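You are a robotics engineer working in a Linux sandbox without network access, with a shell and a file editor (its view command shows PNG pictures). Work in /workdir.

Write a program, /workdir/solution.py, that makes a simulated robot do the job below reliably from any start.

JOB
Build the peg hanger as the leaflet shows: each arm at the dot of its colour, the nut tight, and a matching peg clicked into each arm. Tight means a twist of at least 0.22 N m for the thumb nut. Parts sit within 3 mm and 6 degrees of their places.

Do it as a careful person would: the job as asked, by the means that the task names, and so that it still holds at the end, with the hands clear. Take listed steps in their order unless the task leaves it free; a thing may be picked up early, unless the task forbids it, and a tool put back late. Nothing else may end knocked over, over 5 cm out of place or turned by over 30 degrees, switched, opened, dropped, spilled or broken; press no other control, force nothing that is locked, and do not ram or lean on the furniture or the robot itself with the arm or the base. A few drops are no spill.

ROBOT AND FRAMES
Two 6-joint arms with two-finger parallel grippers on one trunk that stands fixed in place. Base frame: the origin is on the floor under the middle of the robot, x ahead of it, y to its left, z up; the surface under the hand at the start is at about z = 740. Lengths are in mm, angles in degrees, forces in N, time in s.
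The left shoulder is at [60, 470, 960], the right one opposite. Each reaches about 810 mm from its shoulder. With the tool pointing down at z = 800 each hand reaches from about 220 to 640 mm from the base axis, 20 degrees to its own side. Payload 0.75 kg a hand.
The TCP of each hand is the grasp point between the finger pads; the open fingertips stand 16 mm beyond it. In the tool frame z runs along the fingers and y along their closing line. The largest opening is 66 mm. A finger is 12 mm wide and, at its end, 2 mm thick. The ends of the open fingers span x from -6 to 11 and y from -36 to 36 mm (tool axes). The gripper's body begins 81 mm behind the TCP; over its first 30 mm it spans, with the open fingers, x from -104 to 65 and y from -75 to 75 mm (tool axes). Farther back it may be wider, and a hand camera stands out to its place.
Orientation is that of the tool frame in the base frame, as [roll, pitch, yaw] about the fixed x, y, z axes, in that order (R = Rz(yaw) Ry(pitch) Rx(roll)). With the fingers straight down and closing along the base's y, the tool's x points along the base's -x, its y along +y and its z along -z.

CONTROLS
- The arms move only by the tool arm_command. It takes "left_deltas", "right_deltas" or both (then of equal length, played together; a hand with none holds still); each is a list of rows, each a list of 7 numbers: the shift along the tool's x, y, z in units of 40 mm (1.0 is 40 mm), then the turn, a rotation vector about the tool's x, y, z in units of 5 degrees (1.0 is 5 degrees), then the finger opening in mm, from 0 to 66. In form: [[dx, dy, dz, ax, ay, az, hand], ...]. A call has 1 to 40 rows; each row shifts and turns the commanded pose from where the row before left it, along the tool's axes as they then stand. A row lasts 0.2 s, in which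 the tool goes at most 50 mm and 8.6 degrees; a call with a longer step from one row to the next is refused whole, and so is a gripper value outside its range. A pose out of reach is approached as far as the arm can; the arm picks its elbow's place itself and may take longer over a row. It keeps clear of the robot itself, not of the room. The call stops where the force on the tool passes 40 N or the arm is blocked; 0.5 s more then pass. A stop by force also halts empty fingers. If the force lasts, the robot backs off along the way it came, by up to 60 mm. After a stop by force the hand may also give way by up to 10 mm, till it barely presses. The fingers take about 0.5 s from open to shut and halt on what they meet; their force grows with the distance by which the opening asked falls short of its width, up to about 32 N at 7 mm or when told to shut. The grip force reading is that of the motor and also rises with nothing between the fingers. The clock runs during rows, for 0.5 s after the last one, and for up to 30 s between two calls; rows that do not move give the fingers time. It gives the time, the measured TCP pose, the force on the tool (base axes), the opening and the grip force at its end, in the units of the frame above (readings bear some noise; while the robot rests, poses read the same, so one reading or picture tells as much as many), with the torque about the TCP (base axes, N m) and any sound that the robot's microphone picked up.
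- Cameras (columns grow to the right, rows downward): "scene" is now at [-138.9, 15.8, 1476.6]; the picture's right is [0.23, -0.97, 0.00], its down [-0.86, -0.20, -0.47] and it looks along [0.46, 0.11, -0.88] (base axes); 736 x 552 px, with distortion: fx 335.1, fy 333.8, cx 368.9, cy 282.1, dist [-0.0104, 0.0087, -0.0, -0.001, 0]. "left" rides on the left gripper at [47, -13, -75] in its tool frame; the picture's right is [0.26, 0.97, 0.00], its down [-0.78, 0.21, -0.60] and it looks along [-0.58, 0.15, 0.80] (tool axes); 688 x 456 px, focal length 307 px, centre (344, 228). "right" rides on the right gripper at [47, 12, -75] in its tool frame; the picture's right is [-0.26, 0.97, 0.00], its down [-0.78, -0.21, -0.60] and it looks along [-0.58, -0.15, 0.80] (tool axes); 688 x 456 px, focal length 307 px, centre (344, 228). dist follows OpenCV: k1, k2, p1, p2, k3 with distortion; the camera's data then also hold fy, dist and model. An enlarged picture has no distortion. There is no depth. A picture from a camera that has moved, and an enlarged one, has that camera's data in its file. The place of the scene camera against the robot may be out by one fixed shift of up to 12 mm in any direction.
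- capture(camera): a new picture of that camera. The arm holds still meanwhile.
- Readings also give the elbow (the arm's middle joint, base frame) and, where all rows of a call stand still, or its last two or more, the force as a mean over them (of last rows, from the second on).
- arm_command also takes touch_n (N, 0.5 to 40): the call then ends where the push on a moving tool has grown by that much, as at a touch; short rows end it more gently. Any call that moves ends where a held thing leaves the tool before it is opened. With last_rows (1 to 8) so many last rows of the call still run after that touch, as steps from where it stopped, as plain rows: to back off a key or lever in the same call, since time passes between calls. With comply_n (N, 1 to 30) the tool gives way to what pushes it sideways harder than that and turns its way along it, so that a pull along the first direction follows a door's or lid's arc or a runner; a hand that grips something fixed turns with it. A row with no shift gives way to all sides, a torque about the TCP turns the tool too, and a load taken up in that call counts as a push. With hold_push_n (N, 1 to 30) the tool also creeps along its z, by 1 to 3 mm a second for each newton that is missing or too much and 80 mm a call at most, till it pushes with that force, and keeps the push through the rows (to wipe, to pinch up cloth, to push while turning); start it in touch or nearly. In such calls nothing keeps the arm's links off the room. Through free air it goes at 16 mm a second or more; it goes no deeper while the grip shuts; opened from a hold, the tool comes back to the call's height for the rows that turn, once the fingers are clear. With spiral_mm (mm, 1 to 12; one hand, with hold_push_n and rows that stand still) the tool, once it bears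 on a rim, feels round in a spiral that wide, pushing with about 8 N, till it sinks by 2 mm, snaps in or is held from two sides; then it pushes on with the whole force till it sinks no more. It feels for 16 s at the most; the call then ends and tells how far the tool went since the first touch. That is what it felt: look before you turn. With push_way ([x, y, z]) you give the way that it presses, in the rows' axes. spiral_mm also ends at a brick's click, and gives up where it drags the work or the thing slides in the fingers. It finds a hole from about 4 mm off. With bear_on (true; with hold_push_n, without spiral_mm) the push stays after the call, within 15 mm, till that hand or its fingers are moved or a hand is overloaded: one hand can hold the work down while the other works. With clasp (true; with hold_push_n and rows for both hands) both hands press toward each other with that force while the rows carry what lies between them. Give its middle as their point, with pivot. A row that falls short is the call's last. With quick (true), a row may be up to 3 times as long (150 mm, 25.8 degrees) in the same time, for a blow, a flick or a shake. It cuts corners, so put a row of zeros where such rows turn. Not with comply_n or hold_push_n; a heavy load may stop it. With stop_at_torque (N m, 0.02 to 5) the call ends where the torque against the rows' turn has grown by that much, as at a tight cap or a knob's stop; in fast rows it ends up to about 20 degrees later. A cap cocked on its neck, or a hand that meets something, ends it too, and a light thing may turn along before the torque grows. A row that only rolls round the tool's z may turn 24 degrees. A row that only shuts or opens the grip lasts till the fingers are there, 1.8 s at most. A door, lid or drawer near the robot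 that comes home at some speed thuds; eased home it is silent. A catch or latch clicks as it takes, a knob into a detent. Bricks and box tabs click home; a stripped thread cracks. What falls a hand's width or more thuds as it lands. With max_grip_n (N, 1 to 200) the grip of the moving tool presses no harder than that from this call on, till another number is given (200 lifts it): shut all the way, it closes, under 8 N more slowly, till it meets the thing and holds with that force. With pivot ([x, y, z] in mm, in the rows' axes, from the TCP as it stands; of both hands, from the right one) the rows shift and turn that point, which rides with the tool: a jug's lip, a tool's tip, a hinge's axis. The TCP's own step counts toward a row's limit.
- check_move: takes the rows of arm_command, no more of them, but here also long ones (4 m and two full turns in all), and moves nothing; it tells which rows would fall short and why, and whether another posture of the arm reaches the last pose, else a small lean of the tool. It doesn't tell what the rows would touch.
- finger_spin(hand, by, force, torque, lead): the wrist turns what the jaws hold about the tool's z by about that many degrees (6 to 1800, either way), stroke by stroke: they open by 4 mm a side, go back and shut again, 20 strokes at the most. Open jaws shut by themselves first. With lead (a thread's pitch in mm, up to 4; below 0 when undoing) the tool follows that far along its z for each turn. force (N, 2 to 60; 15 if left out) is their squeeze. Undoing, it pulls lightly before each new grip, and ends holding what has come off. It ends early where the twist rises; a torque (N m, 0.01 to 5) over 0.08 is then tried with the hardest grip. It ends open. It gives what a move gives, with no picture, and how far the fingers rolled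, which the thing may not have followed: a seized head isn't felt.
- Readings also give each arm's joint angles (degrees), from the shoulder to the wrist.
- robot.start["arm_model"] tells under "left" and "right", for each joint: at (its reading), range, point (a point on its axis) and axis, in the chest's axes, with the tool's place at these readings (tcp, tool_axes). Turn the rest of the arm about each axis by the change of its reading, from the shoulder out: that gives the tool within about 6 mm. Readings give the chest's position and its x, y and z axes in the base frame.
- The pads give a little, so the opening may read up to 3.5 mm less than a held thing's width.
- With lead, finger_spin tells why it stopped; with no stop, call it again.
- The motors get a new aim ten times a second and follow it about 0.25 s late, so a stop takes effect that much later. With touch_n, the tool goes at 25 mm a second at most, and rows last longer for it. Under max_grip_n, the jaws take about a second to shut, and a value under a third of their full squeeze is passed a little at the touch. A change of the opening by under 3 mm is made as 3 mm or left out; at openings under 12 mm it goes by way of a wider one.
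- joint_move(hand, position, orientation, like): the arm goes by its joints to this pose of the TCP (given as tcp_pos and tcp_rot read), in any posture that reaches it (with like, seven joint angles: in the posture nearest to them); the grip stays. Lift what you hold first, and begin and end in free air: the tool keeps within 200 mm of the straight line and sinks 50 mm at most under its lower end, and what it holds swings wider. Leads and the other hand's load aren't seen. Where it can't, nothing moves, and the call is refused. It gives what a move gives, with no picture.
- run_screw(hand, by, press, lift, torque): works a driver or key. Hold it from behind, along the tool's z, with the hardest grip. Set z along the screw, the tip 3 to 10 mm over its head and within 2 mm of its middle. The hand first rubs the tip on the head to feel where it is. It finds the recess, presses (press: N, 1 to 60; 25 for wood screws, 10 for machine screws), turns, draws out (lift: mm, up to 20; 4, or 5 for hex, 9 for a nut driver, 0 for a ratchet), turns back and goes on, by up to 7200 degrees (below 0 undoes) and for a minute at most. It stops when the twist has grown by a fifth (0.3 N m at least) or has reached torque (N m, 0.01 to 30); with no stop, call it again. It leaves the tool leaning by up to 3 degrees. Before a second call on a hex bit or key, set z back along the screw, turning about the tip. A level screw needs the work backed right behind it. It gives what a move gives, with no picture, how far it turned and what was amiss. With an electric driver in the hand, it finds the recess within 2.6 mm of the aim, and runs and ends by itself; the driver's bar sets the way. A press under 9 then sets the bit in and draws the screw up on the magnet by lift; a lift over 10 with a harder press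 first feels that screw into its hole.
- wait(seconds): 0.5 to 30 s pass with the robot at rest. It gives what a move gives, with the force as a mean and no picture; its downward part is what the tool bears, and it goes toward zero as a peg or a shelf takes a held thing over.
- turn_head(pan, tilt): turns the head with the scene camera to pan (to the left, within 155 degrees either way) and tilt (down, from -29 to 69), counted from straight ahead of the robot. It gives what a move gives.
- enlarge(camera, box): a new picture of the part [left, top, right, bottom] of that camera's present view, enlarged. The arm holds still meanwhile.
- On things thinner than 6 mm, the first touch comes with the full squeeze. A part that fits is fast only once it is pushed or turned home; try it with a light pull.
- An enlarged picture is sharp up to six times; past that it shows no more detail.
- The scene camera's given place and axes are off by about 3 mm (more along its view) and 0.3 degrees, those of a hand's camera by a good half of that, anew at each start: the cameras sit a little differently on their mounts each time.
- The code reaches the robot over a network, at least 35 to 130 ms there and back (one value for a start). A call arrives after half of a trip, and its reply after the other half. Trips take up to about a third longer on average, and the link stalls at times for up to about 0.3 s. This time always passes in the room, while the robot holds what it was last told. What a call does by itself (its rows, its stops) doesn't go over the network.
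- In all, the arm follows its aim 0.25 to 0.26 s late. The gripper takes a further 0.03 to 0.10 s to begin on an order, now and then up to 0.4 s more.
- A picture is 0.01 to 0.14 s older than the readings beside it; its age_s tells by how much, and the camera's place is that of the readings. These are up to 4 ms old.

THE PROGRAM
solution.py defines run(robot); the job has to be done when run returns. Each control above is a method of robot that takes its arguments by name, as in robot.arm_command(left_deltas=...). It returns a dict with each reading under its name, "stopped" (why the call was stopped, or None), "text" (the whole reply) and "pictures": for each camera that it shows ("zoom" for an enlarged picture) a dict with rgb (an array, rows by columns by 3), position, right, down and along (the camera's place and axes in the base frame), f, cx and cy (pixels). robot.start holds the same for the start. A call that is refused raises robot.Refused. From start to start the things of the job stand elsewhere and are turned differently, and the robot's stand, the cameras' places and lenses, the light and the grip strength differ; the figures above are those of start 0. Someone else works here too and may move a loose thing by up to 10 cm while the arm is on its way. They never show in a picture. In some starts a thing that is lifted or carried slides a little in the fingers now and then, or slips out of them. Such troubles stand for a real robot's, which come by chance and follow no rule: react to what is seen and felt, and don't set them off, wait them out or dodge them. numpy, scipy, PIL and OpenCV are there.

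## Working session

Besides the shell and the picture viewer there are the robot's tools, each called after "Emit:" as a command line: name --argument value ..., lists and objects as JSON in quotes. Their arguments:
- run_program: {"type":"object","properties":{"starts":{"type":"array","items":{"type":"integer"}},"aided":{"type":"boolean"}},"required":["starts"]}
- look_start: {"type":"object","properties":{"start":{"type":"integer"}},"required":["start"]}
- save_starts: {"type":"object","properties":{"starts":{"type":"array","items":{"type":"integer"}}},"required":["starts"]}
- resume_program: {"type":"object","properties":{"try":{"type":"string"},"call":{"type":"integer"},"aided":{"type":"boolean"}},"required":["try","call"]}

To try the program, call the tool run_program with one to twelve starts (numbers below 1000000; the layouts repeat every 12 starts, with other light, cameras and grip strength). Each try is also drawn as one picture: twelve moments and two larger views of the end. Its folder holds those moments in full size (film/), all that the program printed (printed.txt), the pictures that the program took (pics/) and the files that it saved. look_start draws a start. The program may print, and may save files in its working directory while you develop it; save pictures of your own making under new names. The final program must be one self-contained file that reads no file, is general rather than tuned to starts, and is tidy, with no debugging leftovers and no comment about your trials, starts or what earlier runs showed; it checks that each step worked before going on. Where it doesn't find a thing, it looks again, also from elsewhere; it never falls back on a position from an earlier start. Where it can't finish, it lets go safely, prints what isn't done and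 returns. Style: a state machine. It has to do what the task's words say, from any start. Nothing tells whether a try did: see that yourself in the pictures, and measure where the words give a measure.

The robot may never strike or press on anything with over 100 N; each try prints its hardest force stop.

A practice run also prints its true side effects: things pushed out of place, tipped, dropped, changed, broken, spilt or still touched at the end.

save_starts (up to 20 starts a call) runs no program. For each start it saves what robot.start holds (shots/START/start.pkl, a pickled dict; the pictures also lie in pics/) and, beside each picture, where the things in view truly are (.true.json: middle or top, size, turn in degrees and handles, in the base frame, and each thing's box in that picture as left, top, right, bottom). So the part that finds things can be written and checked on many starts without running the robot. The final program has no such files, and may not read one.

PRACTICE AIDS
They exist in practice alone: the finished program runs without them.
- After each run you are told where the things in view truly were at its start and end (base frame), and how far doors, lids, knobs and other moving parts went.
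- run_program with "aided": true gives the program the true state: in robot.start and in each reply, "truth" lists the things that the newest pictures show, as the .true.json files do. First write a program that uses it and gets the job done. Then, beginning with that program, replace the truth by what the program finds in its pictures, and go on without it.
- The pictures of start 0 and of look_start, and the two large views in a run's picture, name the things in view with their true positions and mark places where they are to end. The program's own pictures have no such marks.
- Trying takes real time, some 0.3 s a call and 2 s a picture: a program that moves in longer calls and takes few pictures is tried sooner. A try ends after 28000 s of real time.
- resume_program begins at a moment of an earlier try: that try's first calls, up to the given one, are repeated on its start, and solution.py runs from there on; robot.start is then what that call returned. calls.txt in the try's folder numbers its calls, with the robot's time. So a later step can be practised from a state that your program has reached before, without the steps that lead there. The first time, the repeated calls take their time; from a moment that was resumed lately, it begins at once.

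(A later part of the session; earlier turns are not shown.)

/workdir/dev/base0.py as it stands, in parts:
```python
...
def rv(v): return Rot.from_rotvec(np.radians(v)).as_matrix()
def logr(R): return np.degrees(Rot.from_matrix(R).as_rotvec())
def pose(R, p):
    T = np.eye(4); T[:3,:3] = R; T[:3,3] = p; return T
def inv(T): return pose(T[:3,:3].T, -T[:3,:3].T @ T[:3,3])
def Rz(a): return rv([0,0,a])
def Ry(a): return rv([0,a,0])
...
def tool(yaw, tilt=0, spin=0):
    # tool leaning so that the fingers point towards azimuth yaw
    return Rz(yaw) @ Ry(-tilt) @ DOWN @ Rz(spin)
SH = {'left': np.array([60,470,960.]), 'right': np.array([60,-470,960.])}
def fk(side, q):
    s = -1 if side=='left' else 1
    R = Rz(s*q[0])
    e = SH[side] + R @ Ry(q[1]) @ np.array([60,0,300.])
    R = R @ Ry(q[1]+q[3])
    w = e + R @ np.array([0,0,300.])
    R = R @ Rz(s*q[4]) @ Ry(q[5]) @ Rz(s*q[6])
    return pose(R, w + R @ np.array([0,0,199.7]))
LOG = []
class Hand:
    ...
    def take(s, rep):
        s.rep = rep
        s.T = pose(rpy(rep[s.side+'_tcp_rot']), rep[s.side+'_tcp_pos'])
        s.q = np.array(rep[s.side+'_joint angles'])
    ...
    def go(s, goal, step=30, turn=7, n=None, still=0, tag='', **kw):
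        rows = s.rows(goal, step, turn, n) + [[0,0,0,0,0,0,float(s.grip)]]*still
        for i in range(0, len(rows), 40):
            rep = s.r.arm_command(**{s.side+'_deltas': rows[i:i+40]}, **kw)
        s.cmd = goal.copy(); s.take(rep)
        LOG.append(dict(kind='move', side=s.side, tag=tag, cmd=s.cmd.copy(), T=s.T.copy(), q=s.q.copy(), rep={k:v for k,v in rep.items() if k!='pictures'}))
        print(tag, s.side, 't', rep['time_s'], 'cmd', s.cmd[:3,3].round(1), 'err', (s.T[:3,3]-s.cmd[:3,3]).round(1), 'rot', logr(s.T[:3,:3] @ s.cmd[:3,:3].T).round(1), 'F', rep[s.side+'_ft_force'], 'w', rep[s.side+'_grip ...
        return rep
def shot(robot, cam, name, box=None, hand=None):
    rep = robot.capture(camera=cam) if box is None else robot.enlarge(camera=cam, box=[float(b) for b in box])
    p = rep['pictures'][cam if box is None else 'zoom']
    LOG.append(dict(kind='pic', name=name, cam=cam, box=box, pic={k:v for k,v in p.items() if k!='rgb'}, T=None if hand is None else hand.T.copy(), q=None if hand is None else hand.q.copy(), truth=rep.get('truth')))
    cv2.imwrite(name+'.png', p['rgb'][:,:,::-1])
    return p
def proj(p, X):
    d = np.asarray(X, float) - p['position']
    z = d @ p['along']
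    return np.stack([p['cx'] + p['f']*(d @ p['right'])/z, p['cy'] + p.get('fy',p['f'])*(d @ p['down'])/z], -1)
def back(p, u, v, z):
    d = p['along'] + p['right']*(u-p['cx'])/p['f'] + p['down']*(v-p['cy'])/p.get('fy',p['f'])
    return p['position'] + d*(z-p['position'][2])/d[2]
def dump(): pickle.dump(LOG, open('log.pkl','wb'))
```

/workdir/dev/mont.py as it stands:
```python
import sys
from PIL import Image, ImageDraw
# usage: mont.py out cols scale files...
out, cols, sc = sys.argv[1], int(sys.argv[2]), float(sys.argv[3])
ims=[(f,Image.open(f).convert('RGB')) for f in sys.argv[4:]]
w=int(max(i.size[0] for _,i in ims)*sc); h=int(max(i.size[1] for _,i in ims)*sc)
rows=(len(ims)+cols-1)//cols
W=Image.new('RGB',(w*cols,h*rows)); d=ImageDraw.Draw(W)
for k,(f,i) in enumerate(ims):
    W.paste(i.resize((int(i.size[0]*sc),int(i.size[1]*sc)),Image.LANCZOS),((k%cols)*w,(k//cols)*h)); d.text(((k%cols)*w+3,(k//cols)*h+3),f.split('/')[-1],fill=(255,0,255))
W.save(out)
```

View /workdir/m1.png

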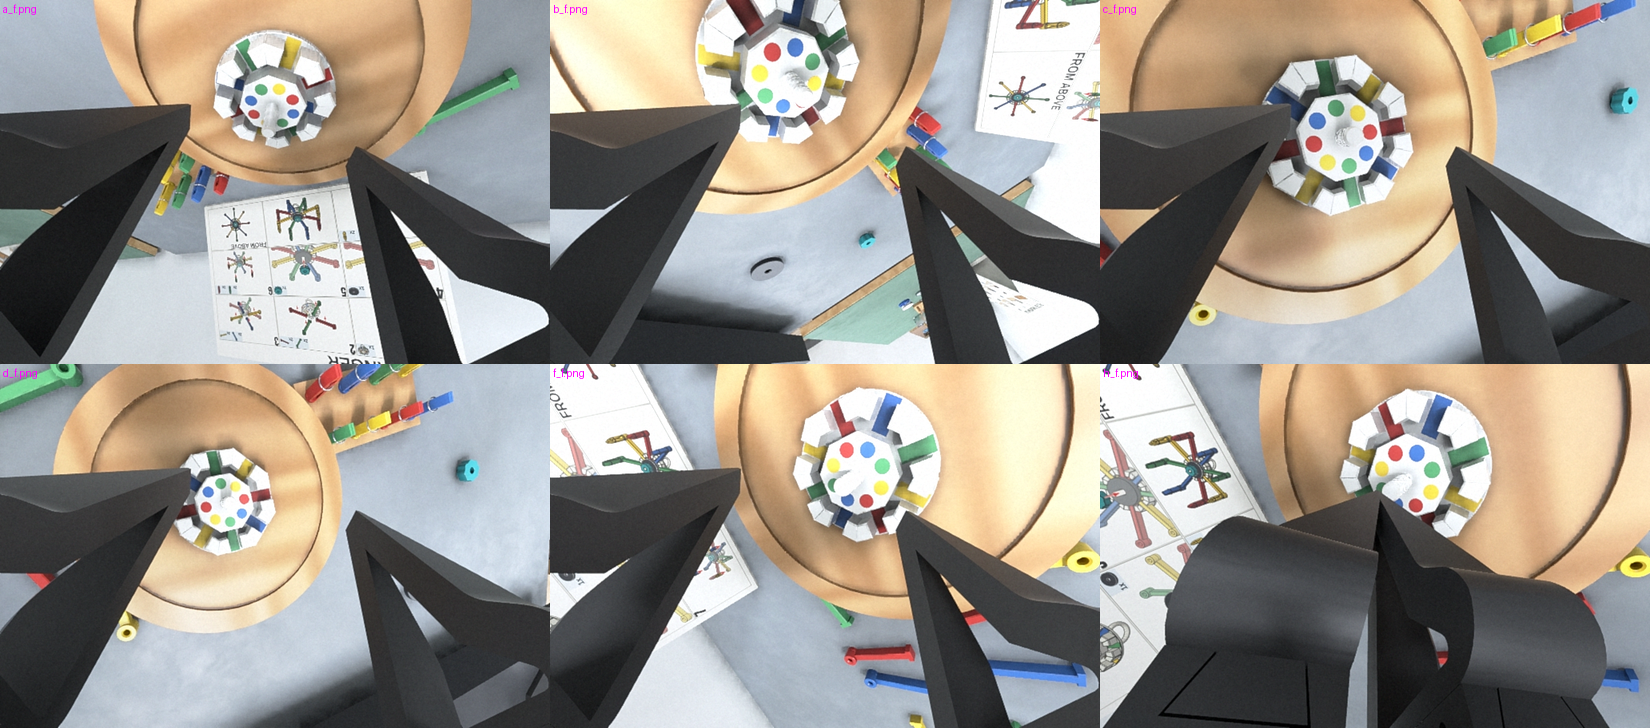

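View /workdir/m2.png

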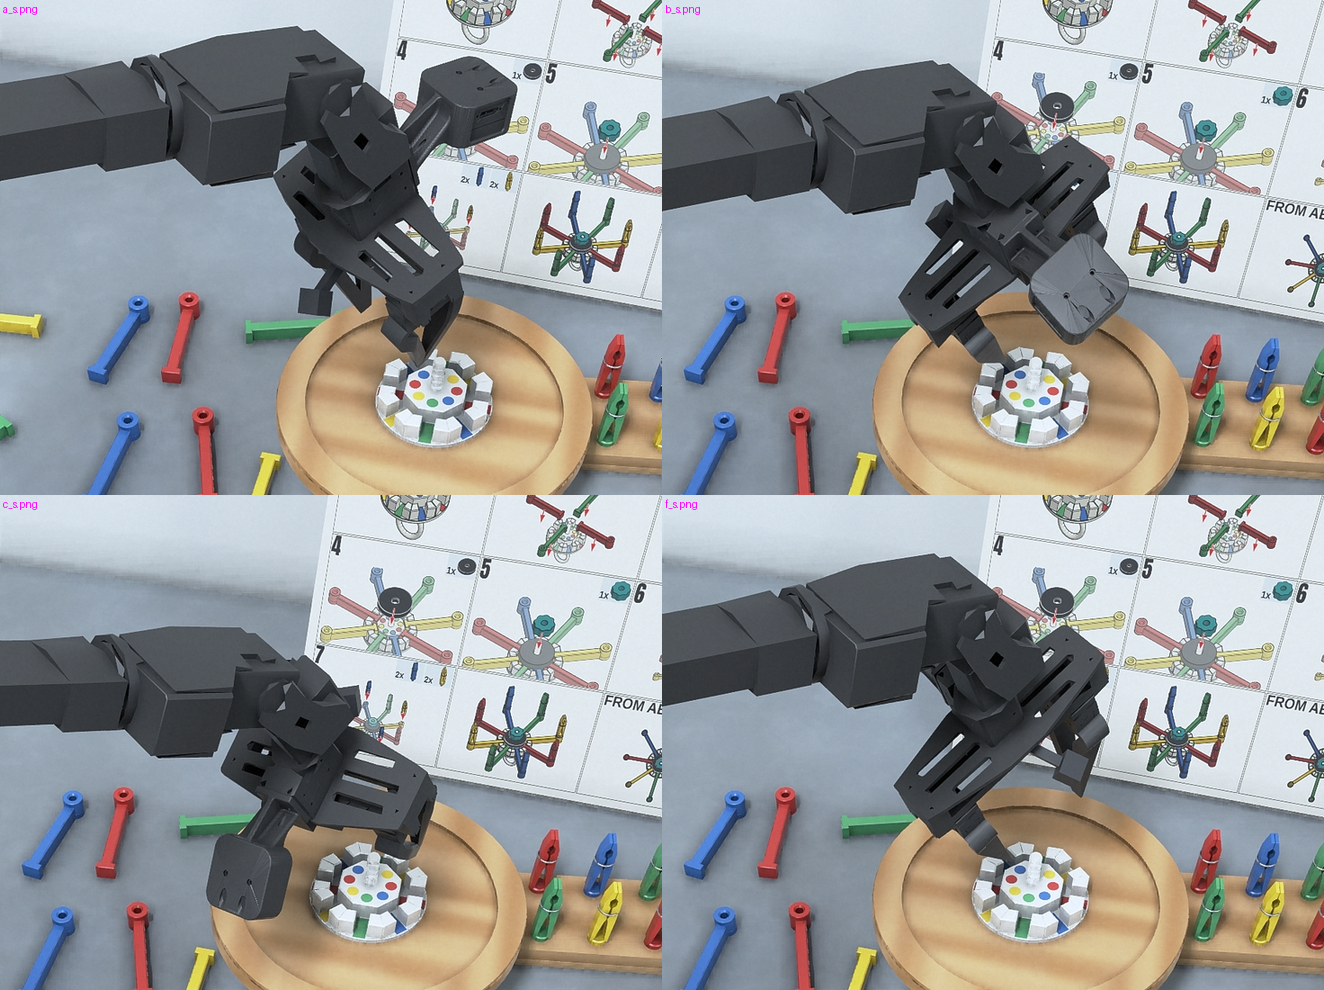

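```bash
cd /workdir/dev && cat > e2.py <<'EOF'
def azim(side, X): return np.degrees(np.arctan2(X[1]-SH[side][1], X[0]-60))
CAMOFF = {'left': np.array([47,-13,-75.]), 'right': np.array([47,12,-75.])}
def look(robot, H, name, X, tilt, spin, dist, zoom=2.5, side_off=0):
    """put X on a line 20 deg above the optical axis... in the free part of the picture"""
    Rm = tool(azim(H.side, X), tilt, spin)
    d = np.array([-0.33, 0.08 if H.side=='left' else -0.08, 0.94]); d/=np.linalg.norm(d)
    p = np.asarray(X) - Rm @ (CAMOFF[H.side] + d*dist)
    H.go(pose(Rm, p), still=2, tag=name)
    f = shot(robot, H.side, name+'_f', hand=H)
    u,v = proj(f, X)
    w,h = 344/zoom, 228/zoom
    u = np.clip(u,w,688-w); v=np.clip(v,h,456-h)
    shot(robot, H.side, name+'_z', [u-w,v-h,u+w,v+h], hand=H)
def run(robot):
    L, R = Hand(robot,'left'), Hand(robot,'right')
    try:
        hub = np.array([509,52,840.])
        look(robot, L, 'hub1', hub, 20, 0, 175)
        look(robot, L, 'hub2', hub, 45, 0, 190)
        look(robot, L, 'hub3', hub, 25, 80, 175)
        look(robot, L, 'hub4', hub, 25, 160, 175)
        look(robot, L, 'hub5', hub, 25, 160, 300, 1.6)
        look(robot, L, 'hub6', hub, 25, -80, 175)
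        arm = np.array([460,314,749.])
        L.go(pose(tool(-20,0,0),[440,330,950]))
        look(robot, L, 'arm1', arm, 0, 90, 170, 2.2)
        look(robot, L, 'arm2', arm, 35, 0, 190, 2.2)
        L.go(pose(tool(-20,0,0),[440,330,950]))
        look(robot, L, 'arm3', arm, 20, 160, 170, 2.2)
        L.go(pose(tool(-20,0,0),[340,430,1000]))
        R.go(pose(tool(20,0,0),[380,-350,1000]))
        disc = np.array([316,-251,749.])
        look(robot, R, 'disc1', disc, 0, 0, 150, 2.2)
        look(robot, R, 'disc2', disc, 20, 160, 150, 2.2)
        nut = back(robot.start['pictures']['scene'], 563,234, 755); print(nut)
        R.go(pose(tool(20,0,0),[380,-350,900]))
        look(robot, R, 'nut1', nut, 30, 0, 160, 3)
        look(robot, R, 'nut2', nut, 20, 160, 150, 3)
        R.go(pose(tool(20,0,0),[450,-300,950]))
        peg = np.array([579,-193,790.])
        look(robot, R, 'peg1', peg, 40, 0, 200, 2.2)
        look(robot, R, 'peg2', peg, 20, 70, 200, 2.2)
        look(robot, R, 'peg3', peg, 20, 160, 200, 2.2)
        R.go(pose(tool(20,0,0),[380,-350,1000]))
        for n,b in {'hub':[385,160,440,200],'stand':[355,140,475,235],'l1':[405,40,465,85],'l4':[395,75,455,120],'l6':[485,85,545,130],'l8':[430,110,490,155],'l2':[455,45,515,90]}.items():
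            shot(robot,'scene','s_'+n,b)
        shot(robot,'scene','s_full')
    finally:
        dump()
EOF
cat base0.py e2.py > ../solution.py
```

```text
(no output)
```

Emit:
run_program --starts '[0]'

```text
start 0: the program ran to its end; ended at 80 s after 63 calls; force stops 0; side effects: none; picture: runs/004_start0/film.png
truly, at the start (base frame, mm): hanger arm middle [618.0, 296.0, 749.0], turned 5.0 degrees; hanger arm middle [444.0, 181.0, 749.0], turned 179.0 degrees; hanger arm middle [438.0, 443.0, 749.0], turned 150.0 degrees; hanger arm middle [603.0, 351.0, 749.0], turned -8.0 degrees; hanger arm middle [482.0, 236.0, 749.0], turned 18.0 degrees; hanger arm middle [600.0, 480.0, 749.0], turned 94.0 degrees; hanger arm middle [655.0, 192.0, 749.0], turned -72.0 degrees; hanger arm middle [460.0, 314.0, 749.0], turned -4.0 degrees; clamping disc middle [316.0, -251.0, 744.0], turned -135.0 degrees; swivel peg middle [579.0, -193.0, 785.0], turned -82.0 degrees; swivel peg middle [641.0, -233.0, 785.0], turned -82.0 degrees; swivel peg middle [566.0, -98.0, 785.0], turned -82.0 degrees; swivel peg middle [628.0, -138.0, 785.0], turned -82.0 degrees; swivel peg middle [622.0, -90.0, 785.0], turned -82.0 degrees; swivel peg middle [573.0, -145.0, 785.0], turned -82.0 degrees; swivel peg middle [635.0, -186.0, 785.0], turned -82.0 degrees
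truly, at the end (base frame, mm): hanger arm middle [618.0, 296.0, 749.0], turned 5.0 degrees; hanger arm middle [444.0, 181.0, 749.0], turned 179.0 degrees; hanger arm middle [438.0, 443.0, 749.0], turned 150.0 degrees; hanger arm middle [603.0, 351.0, 749.0], turned -8.0 degrees; hanger arm middle [482.0, 236.0, 749.0], turned 18.0 degrees; hanger arm middle [600.0, 480.0, 749.0], turned 94.0 degrees; hanger arm middle [655.0, 192.0, 749.0], turned -72.0 degrees; hanger arm middle [460.0, 314.0, 749.0], turned -4.0 degrees; clamping disc middle [316.0, -251.0, 744.0], turned -135.0 degrees; swivel peg middle [579.0, -193.0, 785.0], turned -82.0 degrees; swivel peg middle [641.0, -233.0, 785.0], turned -82.0 degrees; swivel peg middle [566.0, -98.0, 785.0], turned -82.0 degrees; swivel peg middle [628.0, -138.0, 785.0], turned -82.0 degrees; swivel peg middle [622.0, -90.0, 785.0], turned -82.0 degrees; swivel peg middle [573.0, -145.0, 785.0], turned -82.0 degrees; swivel peg middle [635.0, -186.0, 785.0], turned -82.0 degrees
 7.0, -0.3] w 66.0 None []
hub4 left t 11.8 cmd [490.9  75.1 925.3] err [-0.5  2.1  3.1] rot [-0.2 -0.   0.5] F [-10.4, 8.8, -1.9] w 66.0 None []
hub5 left t 14.1 cmd [ 494.1  104.4 1046.8] err [  1.9  -2.8 -16.8] rot [1.3 1.3 0.3] F [2.5, -3.2, -2.5] w 66.0 None []
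hub6 left t 15.6 cmd [473.3  70.4 920.8] err [20.2 28.3 98.1] rot [-31.6  30.6  98.2] F [12.6, -10.3, 3.1] w 66.0 None []
 left t 16.9 cmd [440. 330. 950.] err [  48.6 -233.2   70.6] rot [-28.3  19.2 160.8] F [12.1, -9.5, 4.8] w 66.0 None []
arm1 left t 17.7 cmd [462.8 322.7 833.9] err [  24.3 -226.6  185.8] rot [   5.1  -27.  -103.3] F [9.8, -8.2, 1.8] w 66.0 None []
arm2 left t 21.8 cmd [391.8 338.2 824.9] err [ 130.1 -182.4  194.5] rot [   5.9  -28.6 -104.1] F [4.9, -1.4, 4.1] w 66.0 None []
 left t 24.1 cmd [440. 330. 950.] err [  24.  -183.   172.6] rot [   5.2  -26.7 -103.9] F [-0.2, 1.7, -4.9] w 66.0 None []
arm3 left t 27.3 cmd [441.6 325.1 831.6] err [  34.1 -195.   249.2] rot [-13.3  -8.8 -25.8] F [0.2, -0.2, 0.2] w 66.0 None []
 left t 33.0 cmd [ 340.  430. 1000.] err [  74.7 -123.2  203.5] rot [-13.5  -9.2 -26. ] F [-7.5, 1.5, -8.9] w 66.0 None []
 right t 36.2 cmd [ 380. -350. 1000.] err [-4.8 -3.8 -1.6] rot [-0.9  0.4 -0.2] F [-7.6, -2.8, -3.4] w 66.0 None []
disc1 right t 38.9 cmd [ 314.1 -252.6  815.1] err [ 3.2 -3.3  2.5] rot [-0.7 -0.7 -0.1] F [1.3, 1.1, 3.9] w 66.0 None []
disc2 right t 44.8 cmd [ 300.  -263.6  811.9] err [ 1.7 -5.4 -7.8] rot [-1.8  0.5  0.2] F [6.7, 3.3, -3.8] w 66.0 None []
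[ 491.00297748 -364.2139051   755.        ]
 right t 50.0 cmd [ 380. -350.  900.] err [-2.4 -2.1 -0.9] rot [-0.8  0.   0. ] F [-7.2, -1.5, -0.6] w 66.0 None []
nut1 right t 52.0 cmd [ 449.3 -373.6  817.5] err [ 2.9 -1.7  3.8] rot [-1.  -0.8  0.2] F [2.2, 1.5, 3.8] w 66.0 None []
nut2 right t 57.9 cmd [ 471.  -368.2  817.9] err [-2.  -3.2 -0. ] rot [-0.9  0.   0.3] F [-6.7, -1.0, 2.7] w 66.0 None []
 right t 63.6 cmd [ 450. -300.  950.] err [ -2.   -3.1 -10.2] rot [-1.5  0.6 -0.2] F [-6.5, -2.4, -4.4] w 66.0 None []
peg1 right t 65.8 cmd [ 500.1 -230.6  864.4] err [ 2.5 -4.   1.1] rot [-1.2 -0.7 -0. ] F [3.1, 1.2, 4.3] w 66.0 None []
peg2 right t 69.3 cmd [ 533.5 -195.4  895.3] err [-2.1 -2.5 -5.5] rot [-1.6 -0.1  0.7] F [-11.3, -6.3, -0.3] w 66.0 None []
peg3 right t 73.2 cmd [ 559.5 -200.3  902.9] err [-2.4 -2.2 -5.5] rot [-1.3  0.1  0.6] F [-12.1, -6.0, -1.3] w 66.0 None []
 right t 78.5 cmd [ 380. -350. 1000.] err [ 3.3 -0.1 -7.6] rot [-1.1  0.7 -0.3] F [8.7, 3.3, 0.7] w 66.0 None []
```

```bash
cd /workdir/runs/004_start0; python3 ../../dev/mont.py /workdir/m1.png 2 1 hub1_z.png hub2_z.png hub3_z.png hub4_z.png;  python3 ../../dev/mont.py /workdir/m2.png 2 1 nut1_z.png nut2_z.png disc1_z.png peg1_z.png peg2_z.png peg3_z.png; python3 ../../dev/mont.py /workdir/m3.png 2 0.9 s_l1.png s_l4.png s_l6.png s_l8.png
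```

```text
(no output)
```

View /workdir/m1.png

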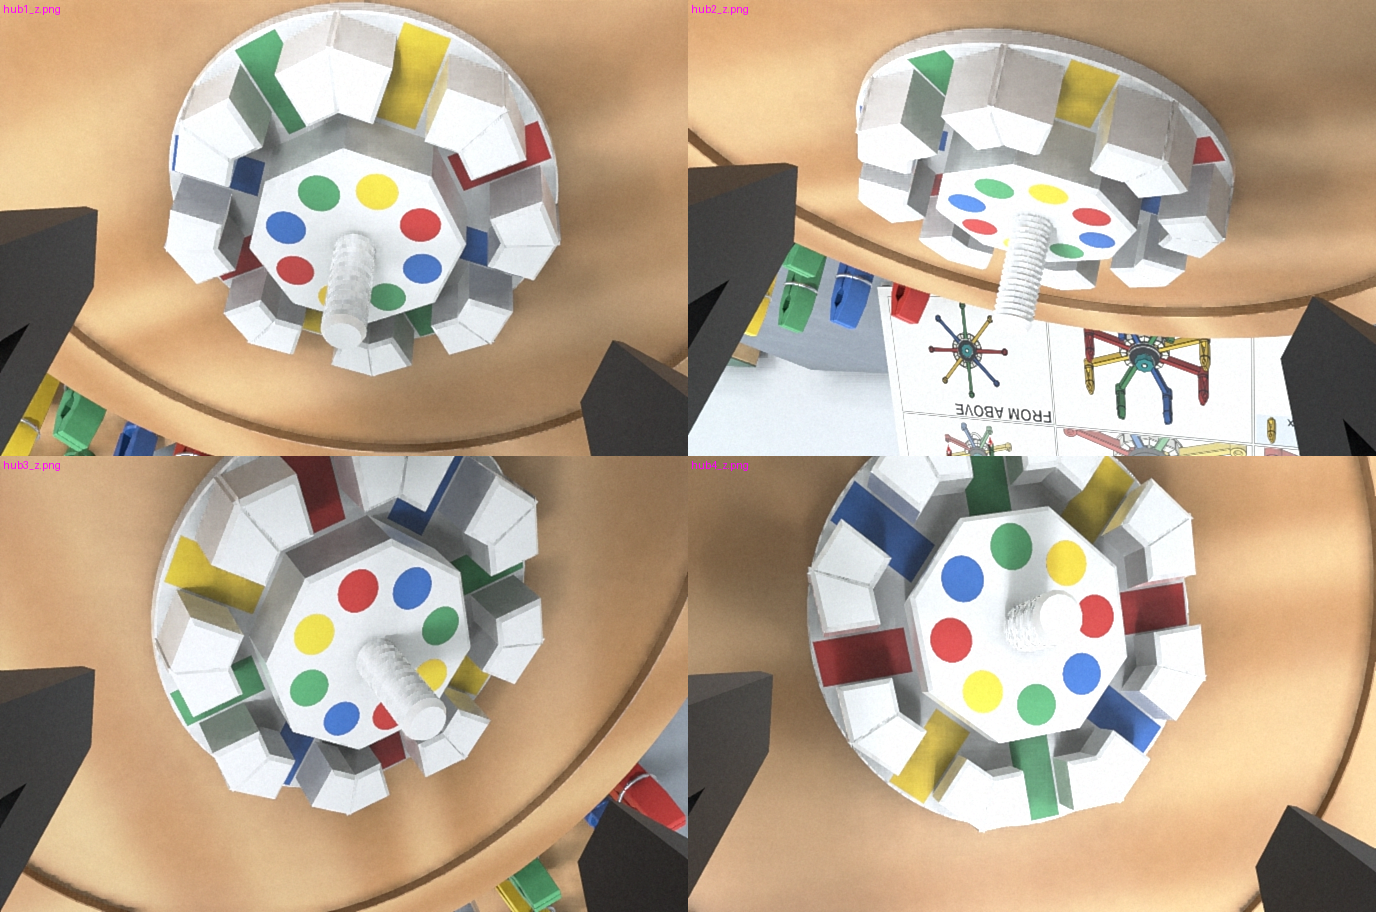

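View /workdir/m2.png

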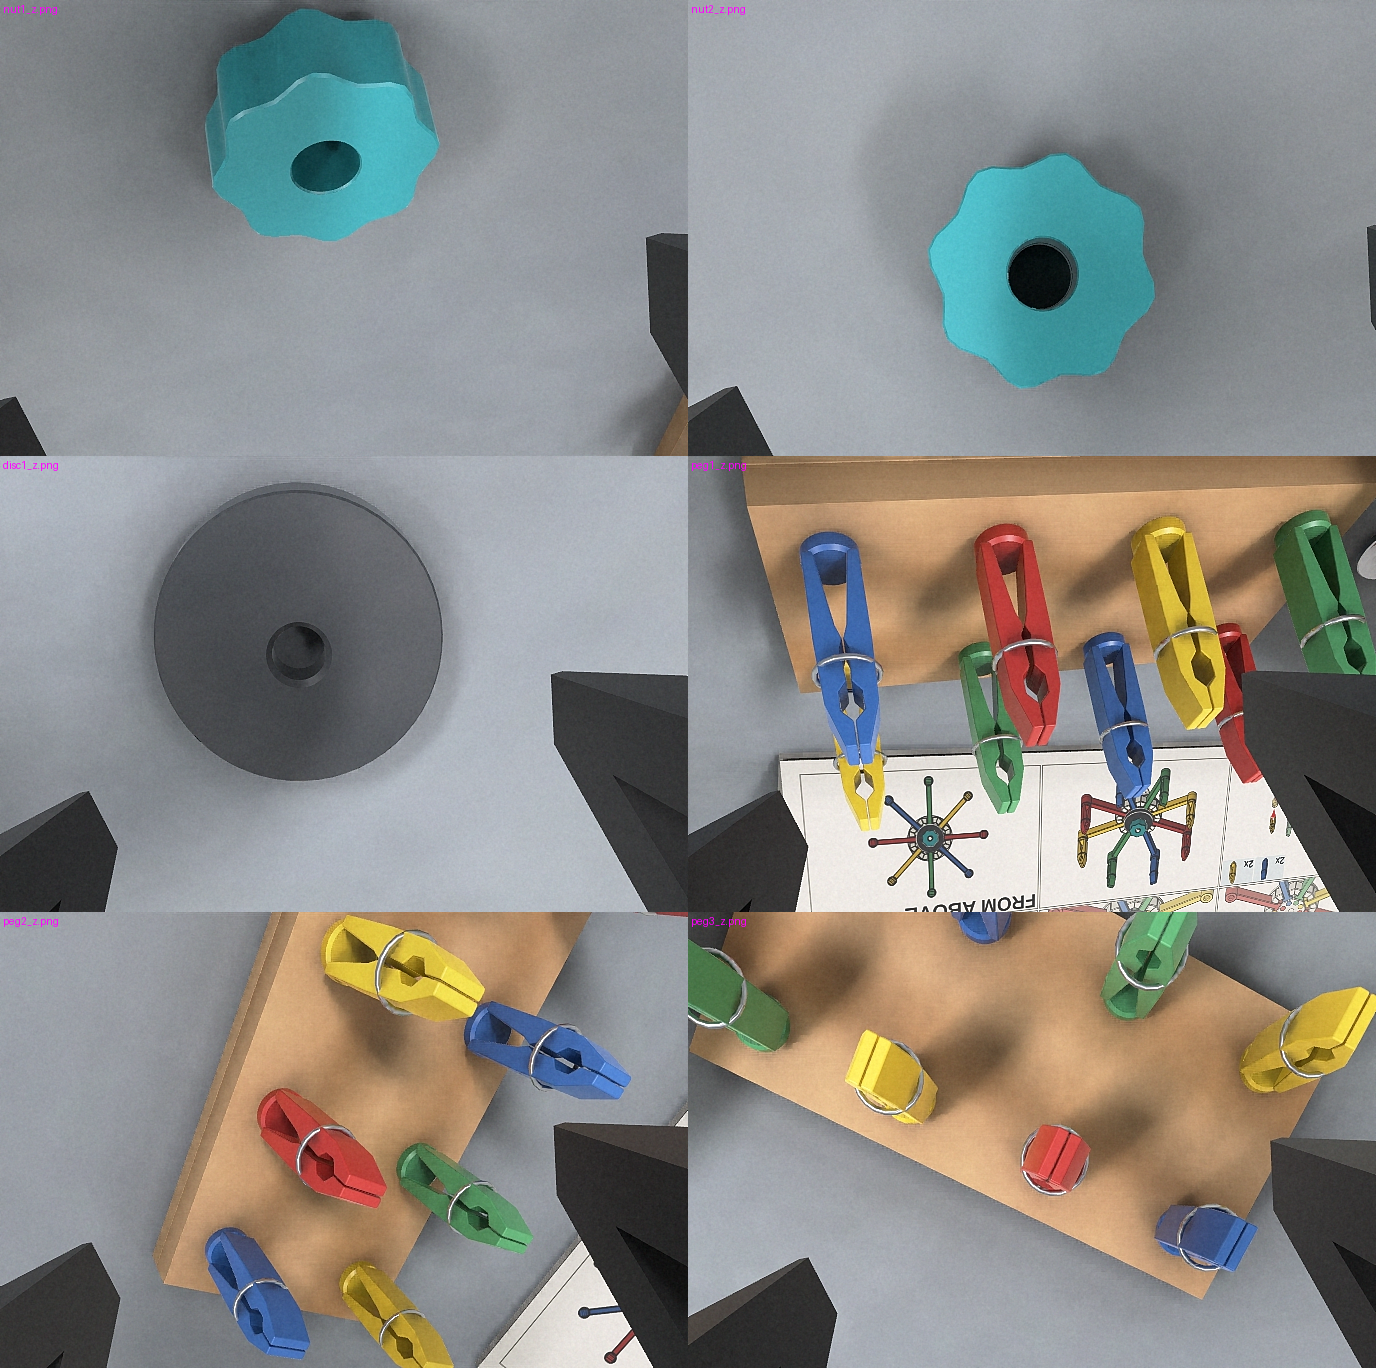

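View /workdir/m3.png

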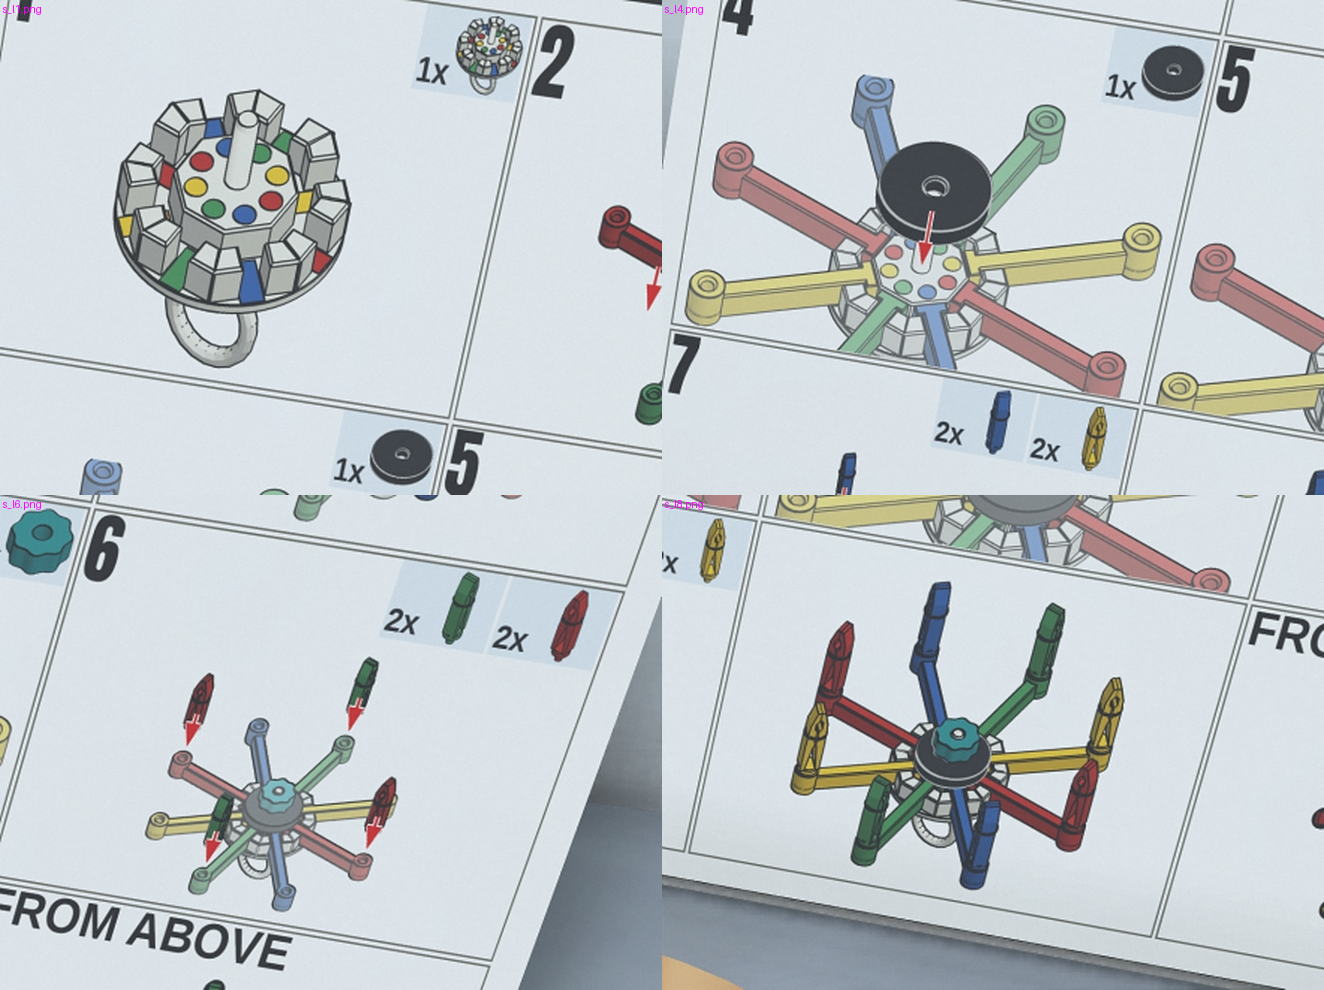

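```bash
cd /workdir/dev && cat > crop.py <<'EOF'
import sys, cv2, numpy as np
# crop.py out file x0 y0 x1 y1 scale
out,f=sys.argv[1:3]; x0,y0,x1,y1=map(int,sys.argv[3:7]); s=int(sys.argv[7])
im=cv2.imread(f)[y0:y1,x0:x1]; im=cv2.resize(im,None,fx=s,fy=s,interpolation=cv2.INTER_CUBIC)
st=20 if s<5 else 10
for x in range((x0+st-1)//st*st,x1,st): cv2.line(im,((x-x0)*s,0),((x-x0)*s,8),(255,0,255),1); cv2.putText(im,str(x),((x-x0)*s-10,20),0,0.35,(255,0,255),1)
for y in range((y0+st-1)//st*st,y1,st): cv2.line(im,(0,(y-y0)*s),(8,(y-y0)*s),(255,0,255),1); cv2.putText(im,str(y),(10,(y-y0)*s+4),0,0.35,(255,0,255),1)
cv2.imwrite(out,im)
EOF
cat > ba0.py <<'EOF'
from base0 import *
import json
from scipy.optimize import least_squares
def cam(f):
    d=json.load(open(f)); return {k:(np.array(v) if isinstance(v,list) else v) for k,v in d.items()}
def ring(x,y,a): return [x+41*np.cos(np.radians(a)), y+41*np.sin(np.radians(a)),758]
P='../runs/002_start0/pics/'
arms,disc,pegs,hub2,hub=[cam(P+'%03d_zoom.json'%i) for i in (10,9,8,7,6)]
obs=[(arms,ring(600,480,94),(86,113)),(arms,ring(603,351,-8),(387,105)),(arms,ring(618,296,5),(466,100)),(arms,ring(438,443,150),(52,372)),(arms,ring(460,314,-4),(371,287)),(arms,ring(482,236,18),(488,279)),(arms,ring(444,181,179),(551,462)),
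(disc,[316,-251,749],(202,428)),(pegs,[622,-90,820],(151,129)),(pegs,[628,-138,820],(294,138)),(pegs,[635,-186,820],(441,147)),(pegs,[641,-233,820],(586,156)),(pegs,[566,-98,820],(159,250)),(pegs,[573,-145,820],(307,259)),(pegs,[579,-193,820],(455,270))]
def adj(c,x):
    c=dict(c); R=rv(x[3:6]); c['position']=c['position']+x[:3]
    for k in('right','down','along'): c[k]=R@c[k]
    return c
def res(x): return np.concatenate([proj(adj(c,x),X)-u for c,X,u in obs]+[x[:3]/20,x[3:]/0.5])
r=least_squares(res,np.zeros(6)); print(r.x.round(2), np.abs(r.fun).max()); SX=r.x
hub2=adj(hub2,SX); hub=adj(hub,SX)
dots=[(350,303),(415,295),(449,255),(434,208),None,(314,188),(279,227),(294,274)]
for z in [810,820,830,840,850,860]:
    X=np.array([back(hub2,*d,z) for d in dots if d]); c=(X[1]+X[4]+X[2]+X[5]+X[3]+X[6])/6
    print(z,c.round(1),np.linalg.norm(X-c,axis=1).round(2))
# hand view d_f
L=pickle.load(open('../runs/003_start0/log.pkl','rb'))
pics={l['name']:l for l in L if l['kind']=='pic'}
pickle.dump(SX,open('sx0.pkl','wb'))
EOF
python3 ba0.py; python3 crop.py ../m1.png ../runs/003_start0/d_f.png 0 0 688 400 2
```

```text
[  1.27 -10.18   0.45   0.64   0.23  -0.07] 4.088069031171642
810 [543.   50.6 810. ] [17.27 17.51 17.35 17.22 17.45 17.46 17.1 ]
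820 [532.8  49.9 820. ] [17.01 17.24 17.09 16.96 17.19 17.19 16.84]
830 [522.6  49.2 830. ] [16.75 16.98 16.83 16.7  16.93 16.93 16.59]
840 [512.4  48.5 840. ] [16.49 16.72 16.57 16.44 16.66 16.67 16.33]
850 [502.2  47.9 850. ] [16.23 16.46 16.31 16.18 16.4  16.41 16.07]
860 [492.   47.2 860. ] [15.97 16.19 16.05 15.93 16.14 16.15 15.82]
```

View /workdir/m1.png

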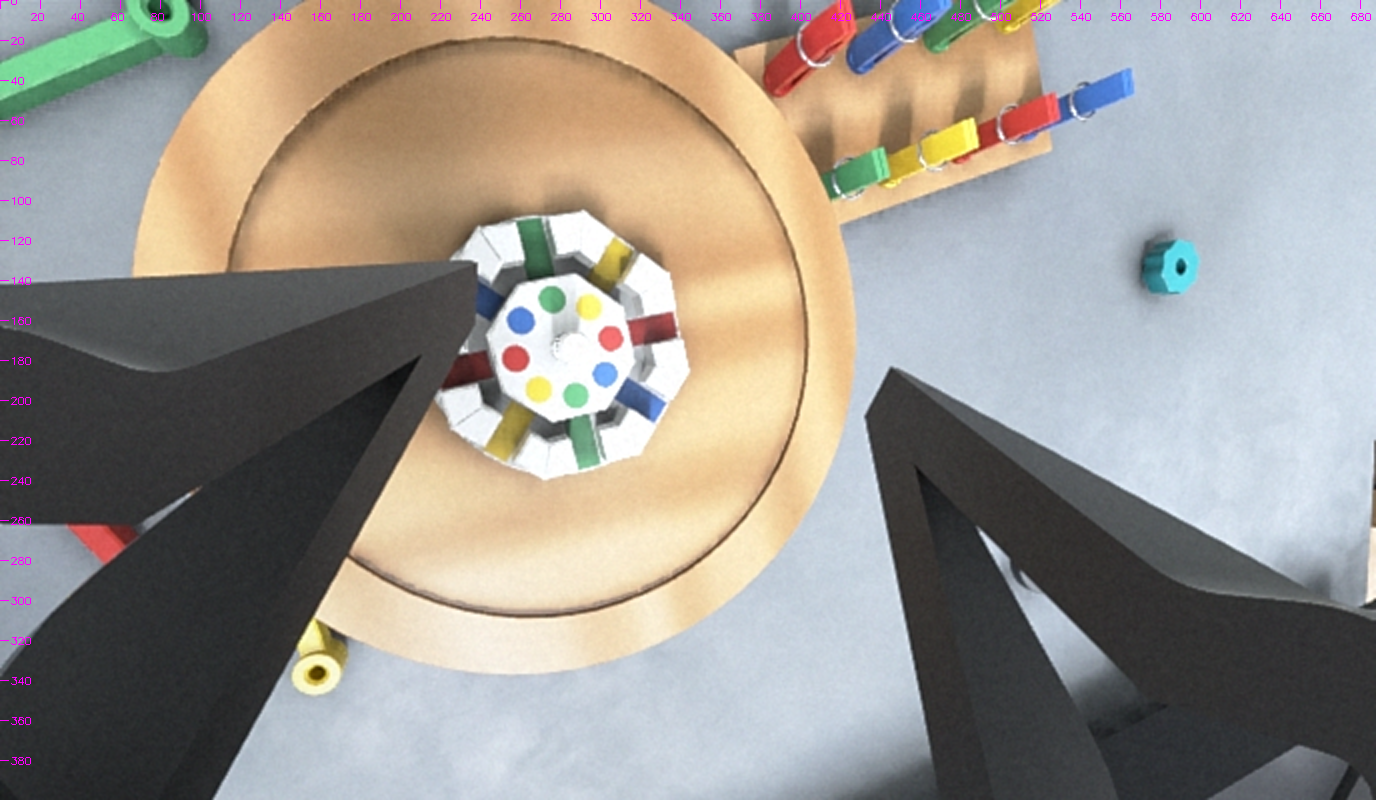

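```bash
cd /workdir/dev && cat >> ba0.py <<'EOF'
d=pics['d_f']['pic']
o2=[(ring(655,192,-72),(76.5,5)),(ring(444,181,179),(158.5,336.5)),([566,-98,820],(441,82)),([573,-145,820],(485,66)),([579,-193,820],(527,54)),([586,-240,820],(564,41))]
dd=[(287.5,197.5),(302.5,187),(305.5,169),(294.5,153.5),(276,149.5),(260.5,160),(258,179),(269,194)]
def D(h): 
    a=np.radians(h[3]+45*np.arange(8)); return np.c_[h[0]+h[4]*np.cos(a),h[1]+h[4]*np.sin(a),np.full(8,h[2])]
def res2(x):
    c=adj(d,x[:6]); h=x[6:]
    r=[proj(c,X)-u for X,u in o2]+[(proj(c,D(h))-dd).ravel()]+[proj(hub2,X)-u for X,u in zip(D(h),dots) if u]
    return np.concatenate(r)
r=least_squares(res2,[0,0,0,0,0,0,512,48,840,190,16.5]); print(r.x.round(2),np.abs(r.fun).max())
c=adj(d,r.x[:6]); h=r.x[6:]
def tri(obs):
    rr=least_squares(lambda X: np.concatenate([proj(c,X)-u for c,u in obs]),[500,50,830]); X=rr.x-[h[0],h[1],0]; X=Rz(-h[3])@X; return X.round(1), np.hypot(*X[:2]).round(1), np.abs(rr.fun).max().round(1)
print('stud',tri([(hub2,(379,131)),(c,(287,174))]))
for z in [820,825,830,835]:
    print(z,[np.hypot(*(back(c,*u,z)-h[:3])[:2]).round(1) for u in [(428,170),(260,337),(67,130),(404,170),(260,308),(250,19)]],[np.hypot(*(back(hub,*u,z)-h[:3])[:2]).round(1) for u in [(350,22),(69,235),(655,262),(360,455),(124,240),(603,250),(360,409),(360,56)]])
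EOF
python3 ba0.py
```

```text
[  1.27 -10.18   0.45   0.64   0.23  -0.07] 4.088069031171642
810 [543.   50.6 810. ] [17.27 17.51 17.35 17.22 17.45 17.46 17.1 ]
820 [532.8  49.9 820. ] [17.01 17.24 17.09 16.96 17.19 17.19 16.84]
830 [522.6  49.2 830. ] [16.75 16.98 16.83 16.7  16.93 16.93 16.59]
840 [512.4  48.5 840. ] [16.49 16.72 16.57 16.44 16.66 16.67 16.33]
850 [502.2  47.9 850. ] [16.23 16.46 16.31 16.18 16.4  16.41 16.07]
860 [492.   47.2 860. ] [15.97 16.19 16.05 15.93 16.14 16.15 15.82]
[ 4.1100e+00 -4.6000e-01 -2.3800e+00 -3.4000e-01  1.1900e+00  1.4000e-01
  5.2124e+02  4.9110e+01  8.3125e+02  1.7980e+02  1.6820e+01] 1.0706412583954261
stud (array([ 0.000e+00, -1.000e-01,  8.593e+02]), np.float64(0.1), np.float64(0.7))
820 [np.float64(126.1), np.float64(127.3), np.float64(126.5), np.float64(102.8), np.float64(103.5), np.float64(102.5)] [np.float64(122.7), np.float64(128.1), np.float64(126.1), np.float64(129.6), np.float64(104.7), np.float64(103.8), np.float64(105.8), np.float64(100.4)]
825 [np.float64(122.8), np.float64(124.7), np.float64(124.4), np.float64(99.9), np.float64(101.4), np.float64(100.4)] [np.float64(116.8), np.float64(128.4), np.float64(125.5), np.float64(133.6), np.float64(105.3), np.float64(103.2), np.float64(110.0), np.float64(94.6)]
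830 [np.float64(119.4), np.float64(122.1), np.float64(122.3), np.float64(97.1), np.float64(99.3), np.float64(98.2)] [np.float64(110.9), np.float64(128.8), np.float64(125.1), np.float64(137.6), np.float64(106.2), np.float64(103.0), np.float64(114.2), np.float64(88.9)]
835 [np.float64(116.1), np.float64(119.4), np.float64(120.1), np.float64(94.3), np.float64(97.3), np.float64(96.1)] [np.float64(105.0), np.float64(129.4), np.float64(125.0), np.float64(141.6), np.float64(107.3), np.float64(102.9), np.float64(118.4), np.float64(83.2)]
```

```bash
cd /workdir/dev && cat >> base0.py <<'EOF'
L1=np.hypot(60,300); A1=np.degrees(np.arctan2(60,300))
def ik(side, T, near=None):
    s = -1 if side=='left' else 1
    w = T[:3,3] - T[:3,2]*199.7 - SH[side]
    az = np.degrees(np.arctan2(w[1], w[0])); r = np.hypot(w[0], w[1]); d = np.hypot(r, w[2])
    c = (d*d - L1*L1 - 9e4)/(2*L1*300)
    if abs(c) > 1: return None
    bend = np.degrees(np.arccos(c))
    up = np.degrees(np.arctan2(r, w[2]) - np.arctan2(300*np.sin(np.radians(bend)), L1+300*c))
    q2, q4 = up - A1, bend + A1
    M = (Rz(az) @ Ry(q2+q4)).T @ T[:3,:3]
    b = np.degrees(np.arccos(np.clip(M[2,2],-1,1)))
    a = np.degrees(np.arctan2(M[1,2], M[0,2])); g = np.degrees(np.arctan2(M[2,1], -M[2,0]))
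    wrap = lambda x: (x+180)%360-180
    sols = [np.array([s*az,q2,0,q4,s*a,b,s*g]), np.array([s*az,q2,0,q4,s*wrap(a+180),-b,s*wrap(g+180)])]
    if near is None: return min(sols, key=lambda q: abs(q[4]))
    return min(sols, key=lambda q: np.abs(q-near).sum())
def rows_of(Ts, T0, grip):
    out=[]
    for T in Ts:
        D = inv(T0) @ T; T0 = T
        out.append([float(x) for x in (*(D[:3,3]/40), *(logr(D[:3,:3])/5), grip)])
    return out
def play(H, Ts, tag='', quiet=False, **kw):
    rows = rows_of(Ts, H.cmd, H.grip)
    for i in range(0, len(rows), 40):
        rep = H.r.arm_command(**{H.side+'_deltas': rows[i:i+40]}, **kw)
    H.cmd = Ts[-1].copy(); H.take(rep)
    LOG.append(dict(kind='move', side=H.side, tag=tag, cmd=H.cmd.copy(), T=H.T.copy(), q=H.q.copy(), rep={k:v for k,v in rep.items() if k!='pictures'}))
    if not quiet: print(tag, H.side, 't', rep['time_s'], 'cmd', H.cmd[:3,3].round(1), 'err', (H.T[:3,3]-H.cmd[:3,3]).round(1), 'rot', logr(H.T[:3,:3] @ H.cmd[:3,:3].T).round(1), 'F', rep[H.side+'_ft_force'], 'w', rep[H.side+'_grip_width'], rep['stopped'], 'q', H.q)
    return rep
def jgo(H, goal, still=1, tag='', speed=1., **kw):
    q0 = ik(H.side, H.cmd, H.q); q1 = goal if goal.ndim==1 else ik(H.side, goal)
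    n = 1
    while True:
        Ts = [fk(H.side, q0+(q1-q0)*(i/n)) for i in range(n+1)]
        if all(np.linalg.norm(b[:3,3]-a[:3,3])<35*speed and np.linalg.norm(logr(a[:3,:3].T@b[:3,:3]))<8*speed for a,b in zip(Ts,Ts[1:])): break
        n += 1
    return play(H, Ts[1:]+[Ts[-1]]*still, tag, **kw)
def azim(side, X): return np.degrees(np.arctan2(X[1]-SH[side][1], X[0]-60))
EOF
cat > e3.py <<'EOF'
CAMOFF = {'left': np.array([47,-13,-75.]), 'right': np.array([47,12,-75.])}
def look(robot, H, name, X, tilt, spin, dist, zoom=2.5, side_off=0):
    Rm = tool(azim(H.side, X), tilt, spin)
    d = np.array([-0.33, 0.08 if H.side=='left' else -0.08, 0.94]); d/=np.linalg.norm(d)
    p = np.asarray(X) - Rm @ (CAMOFF[H.side] + d*dist)
    jgo(H, pose(Rm, p), still=2, tag=name)
    f = shot(robot, H.side, name+'_f', hand=H)
    u,v = proj(f, X)
    w,h = 344/zoom, 228/zoom
    u = np.clip(u,w,688-w); v=np.clip(v,h,456-h)
    shot(robot, H.side, name+'_z', [u-w,v-h,u+w,v+h], hand=H)
def run(robot):
    L, R = Hand(robot,'left'), Hand(robot,'right')
    try:
        arm = np.array([460,314,749.])
        jgo(L,pose(tool(-20,0,0),[440,330,950]))
        look(robot, L, 'arm1', arm, 0, 90, 170, 2.2)
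        look(robot, L, 'arm2', arm, 35, 0, 190, 2.2)
        look(robot, L, 'arm3', arm, 20, 160, 170, 2.2)
        look(robot, L, 'arm4', arm, 0, -90, 170, 2.2)
        jgo(L,pose(tool(-40,20,0),[440,200,950]))
        stud = np.array([521,49,853.]); az=azim('left',stud); Rm=tool(az,25,0)
        L.grip=40
        jgo(L,pose(Rm,stud+[0,0,40]),still=2)
        shot(robot,'scene','s0',[375,140,455,200])
        L.go(pose(Rm,stud+[0,0,3]),step=8,still=2)
        shot(robot,'scene','s1',[375,140,455,200]); shot(robot,'left','h1',hand=L)
        L.grip=0; rep=L.go(L.cmd,still=5,tag='grip'); print(rep['text'])
        shot(robot,'scene','s2',[355,140,475,235]); shot(robot,'left','h2',hand=L)
        base=L.cmd.copy()
        for name,d in [('up',[0,0,15]),('up',[0,0,30]),('back',[0,0,0]),('in',[-6,6,0]),('in',[-12,12,0]),('back',[0,0,0]),('side',[-15,-15,0]),('back',[0,0,0])]:
            g=base.copy(); g[:3,3]+=d
            rep=L.go(g,step=4,still=3,tag=name)
            if name!='back': shot(robot,'scene','s_%s_%d'%(name,max(np.abs(d))),[355,140,475,235])
            if rep['stopped']: print(rep['text']); break
        g=base.copy(); g[:3,:3]=Rz(12)@g[:3,:3]
        L.go(g,still=3,tag='turn'); shot(robot,'scene','s_turn',[355,140,475,235])
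        L.go(base,still=1)
        L.grip=40; L.go(L.cmd,still=4)
        L.go(pose(Rm,stud+[-20,20,80]),still=2)
        shot(robot,'scene','s_end',[355,140,475,235])
    finally:
        dump()
EOF
cat base0.py e3.py > ../solution.py
```

```text
(no output)
```

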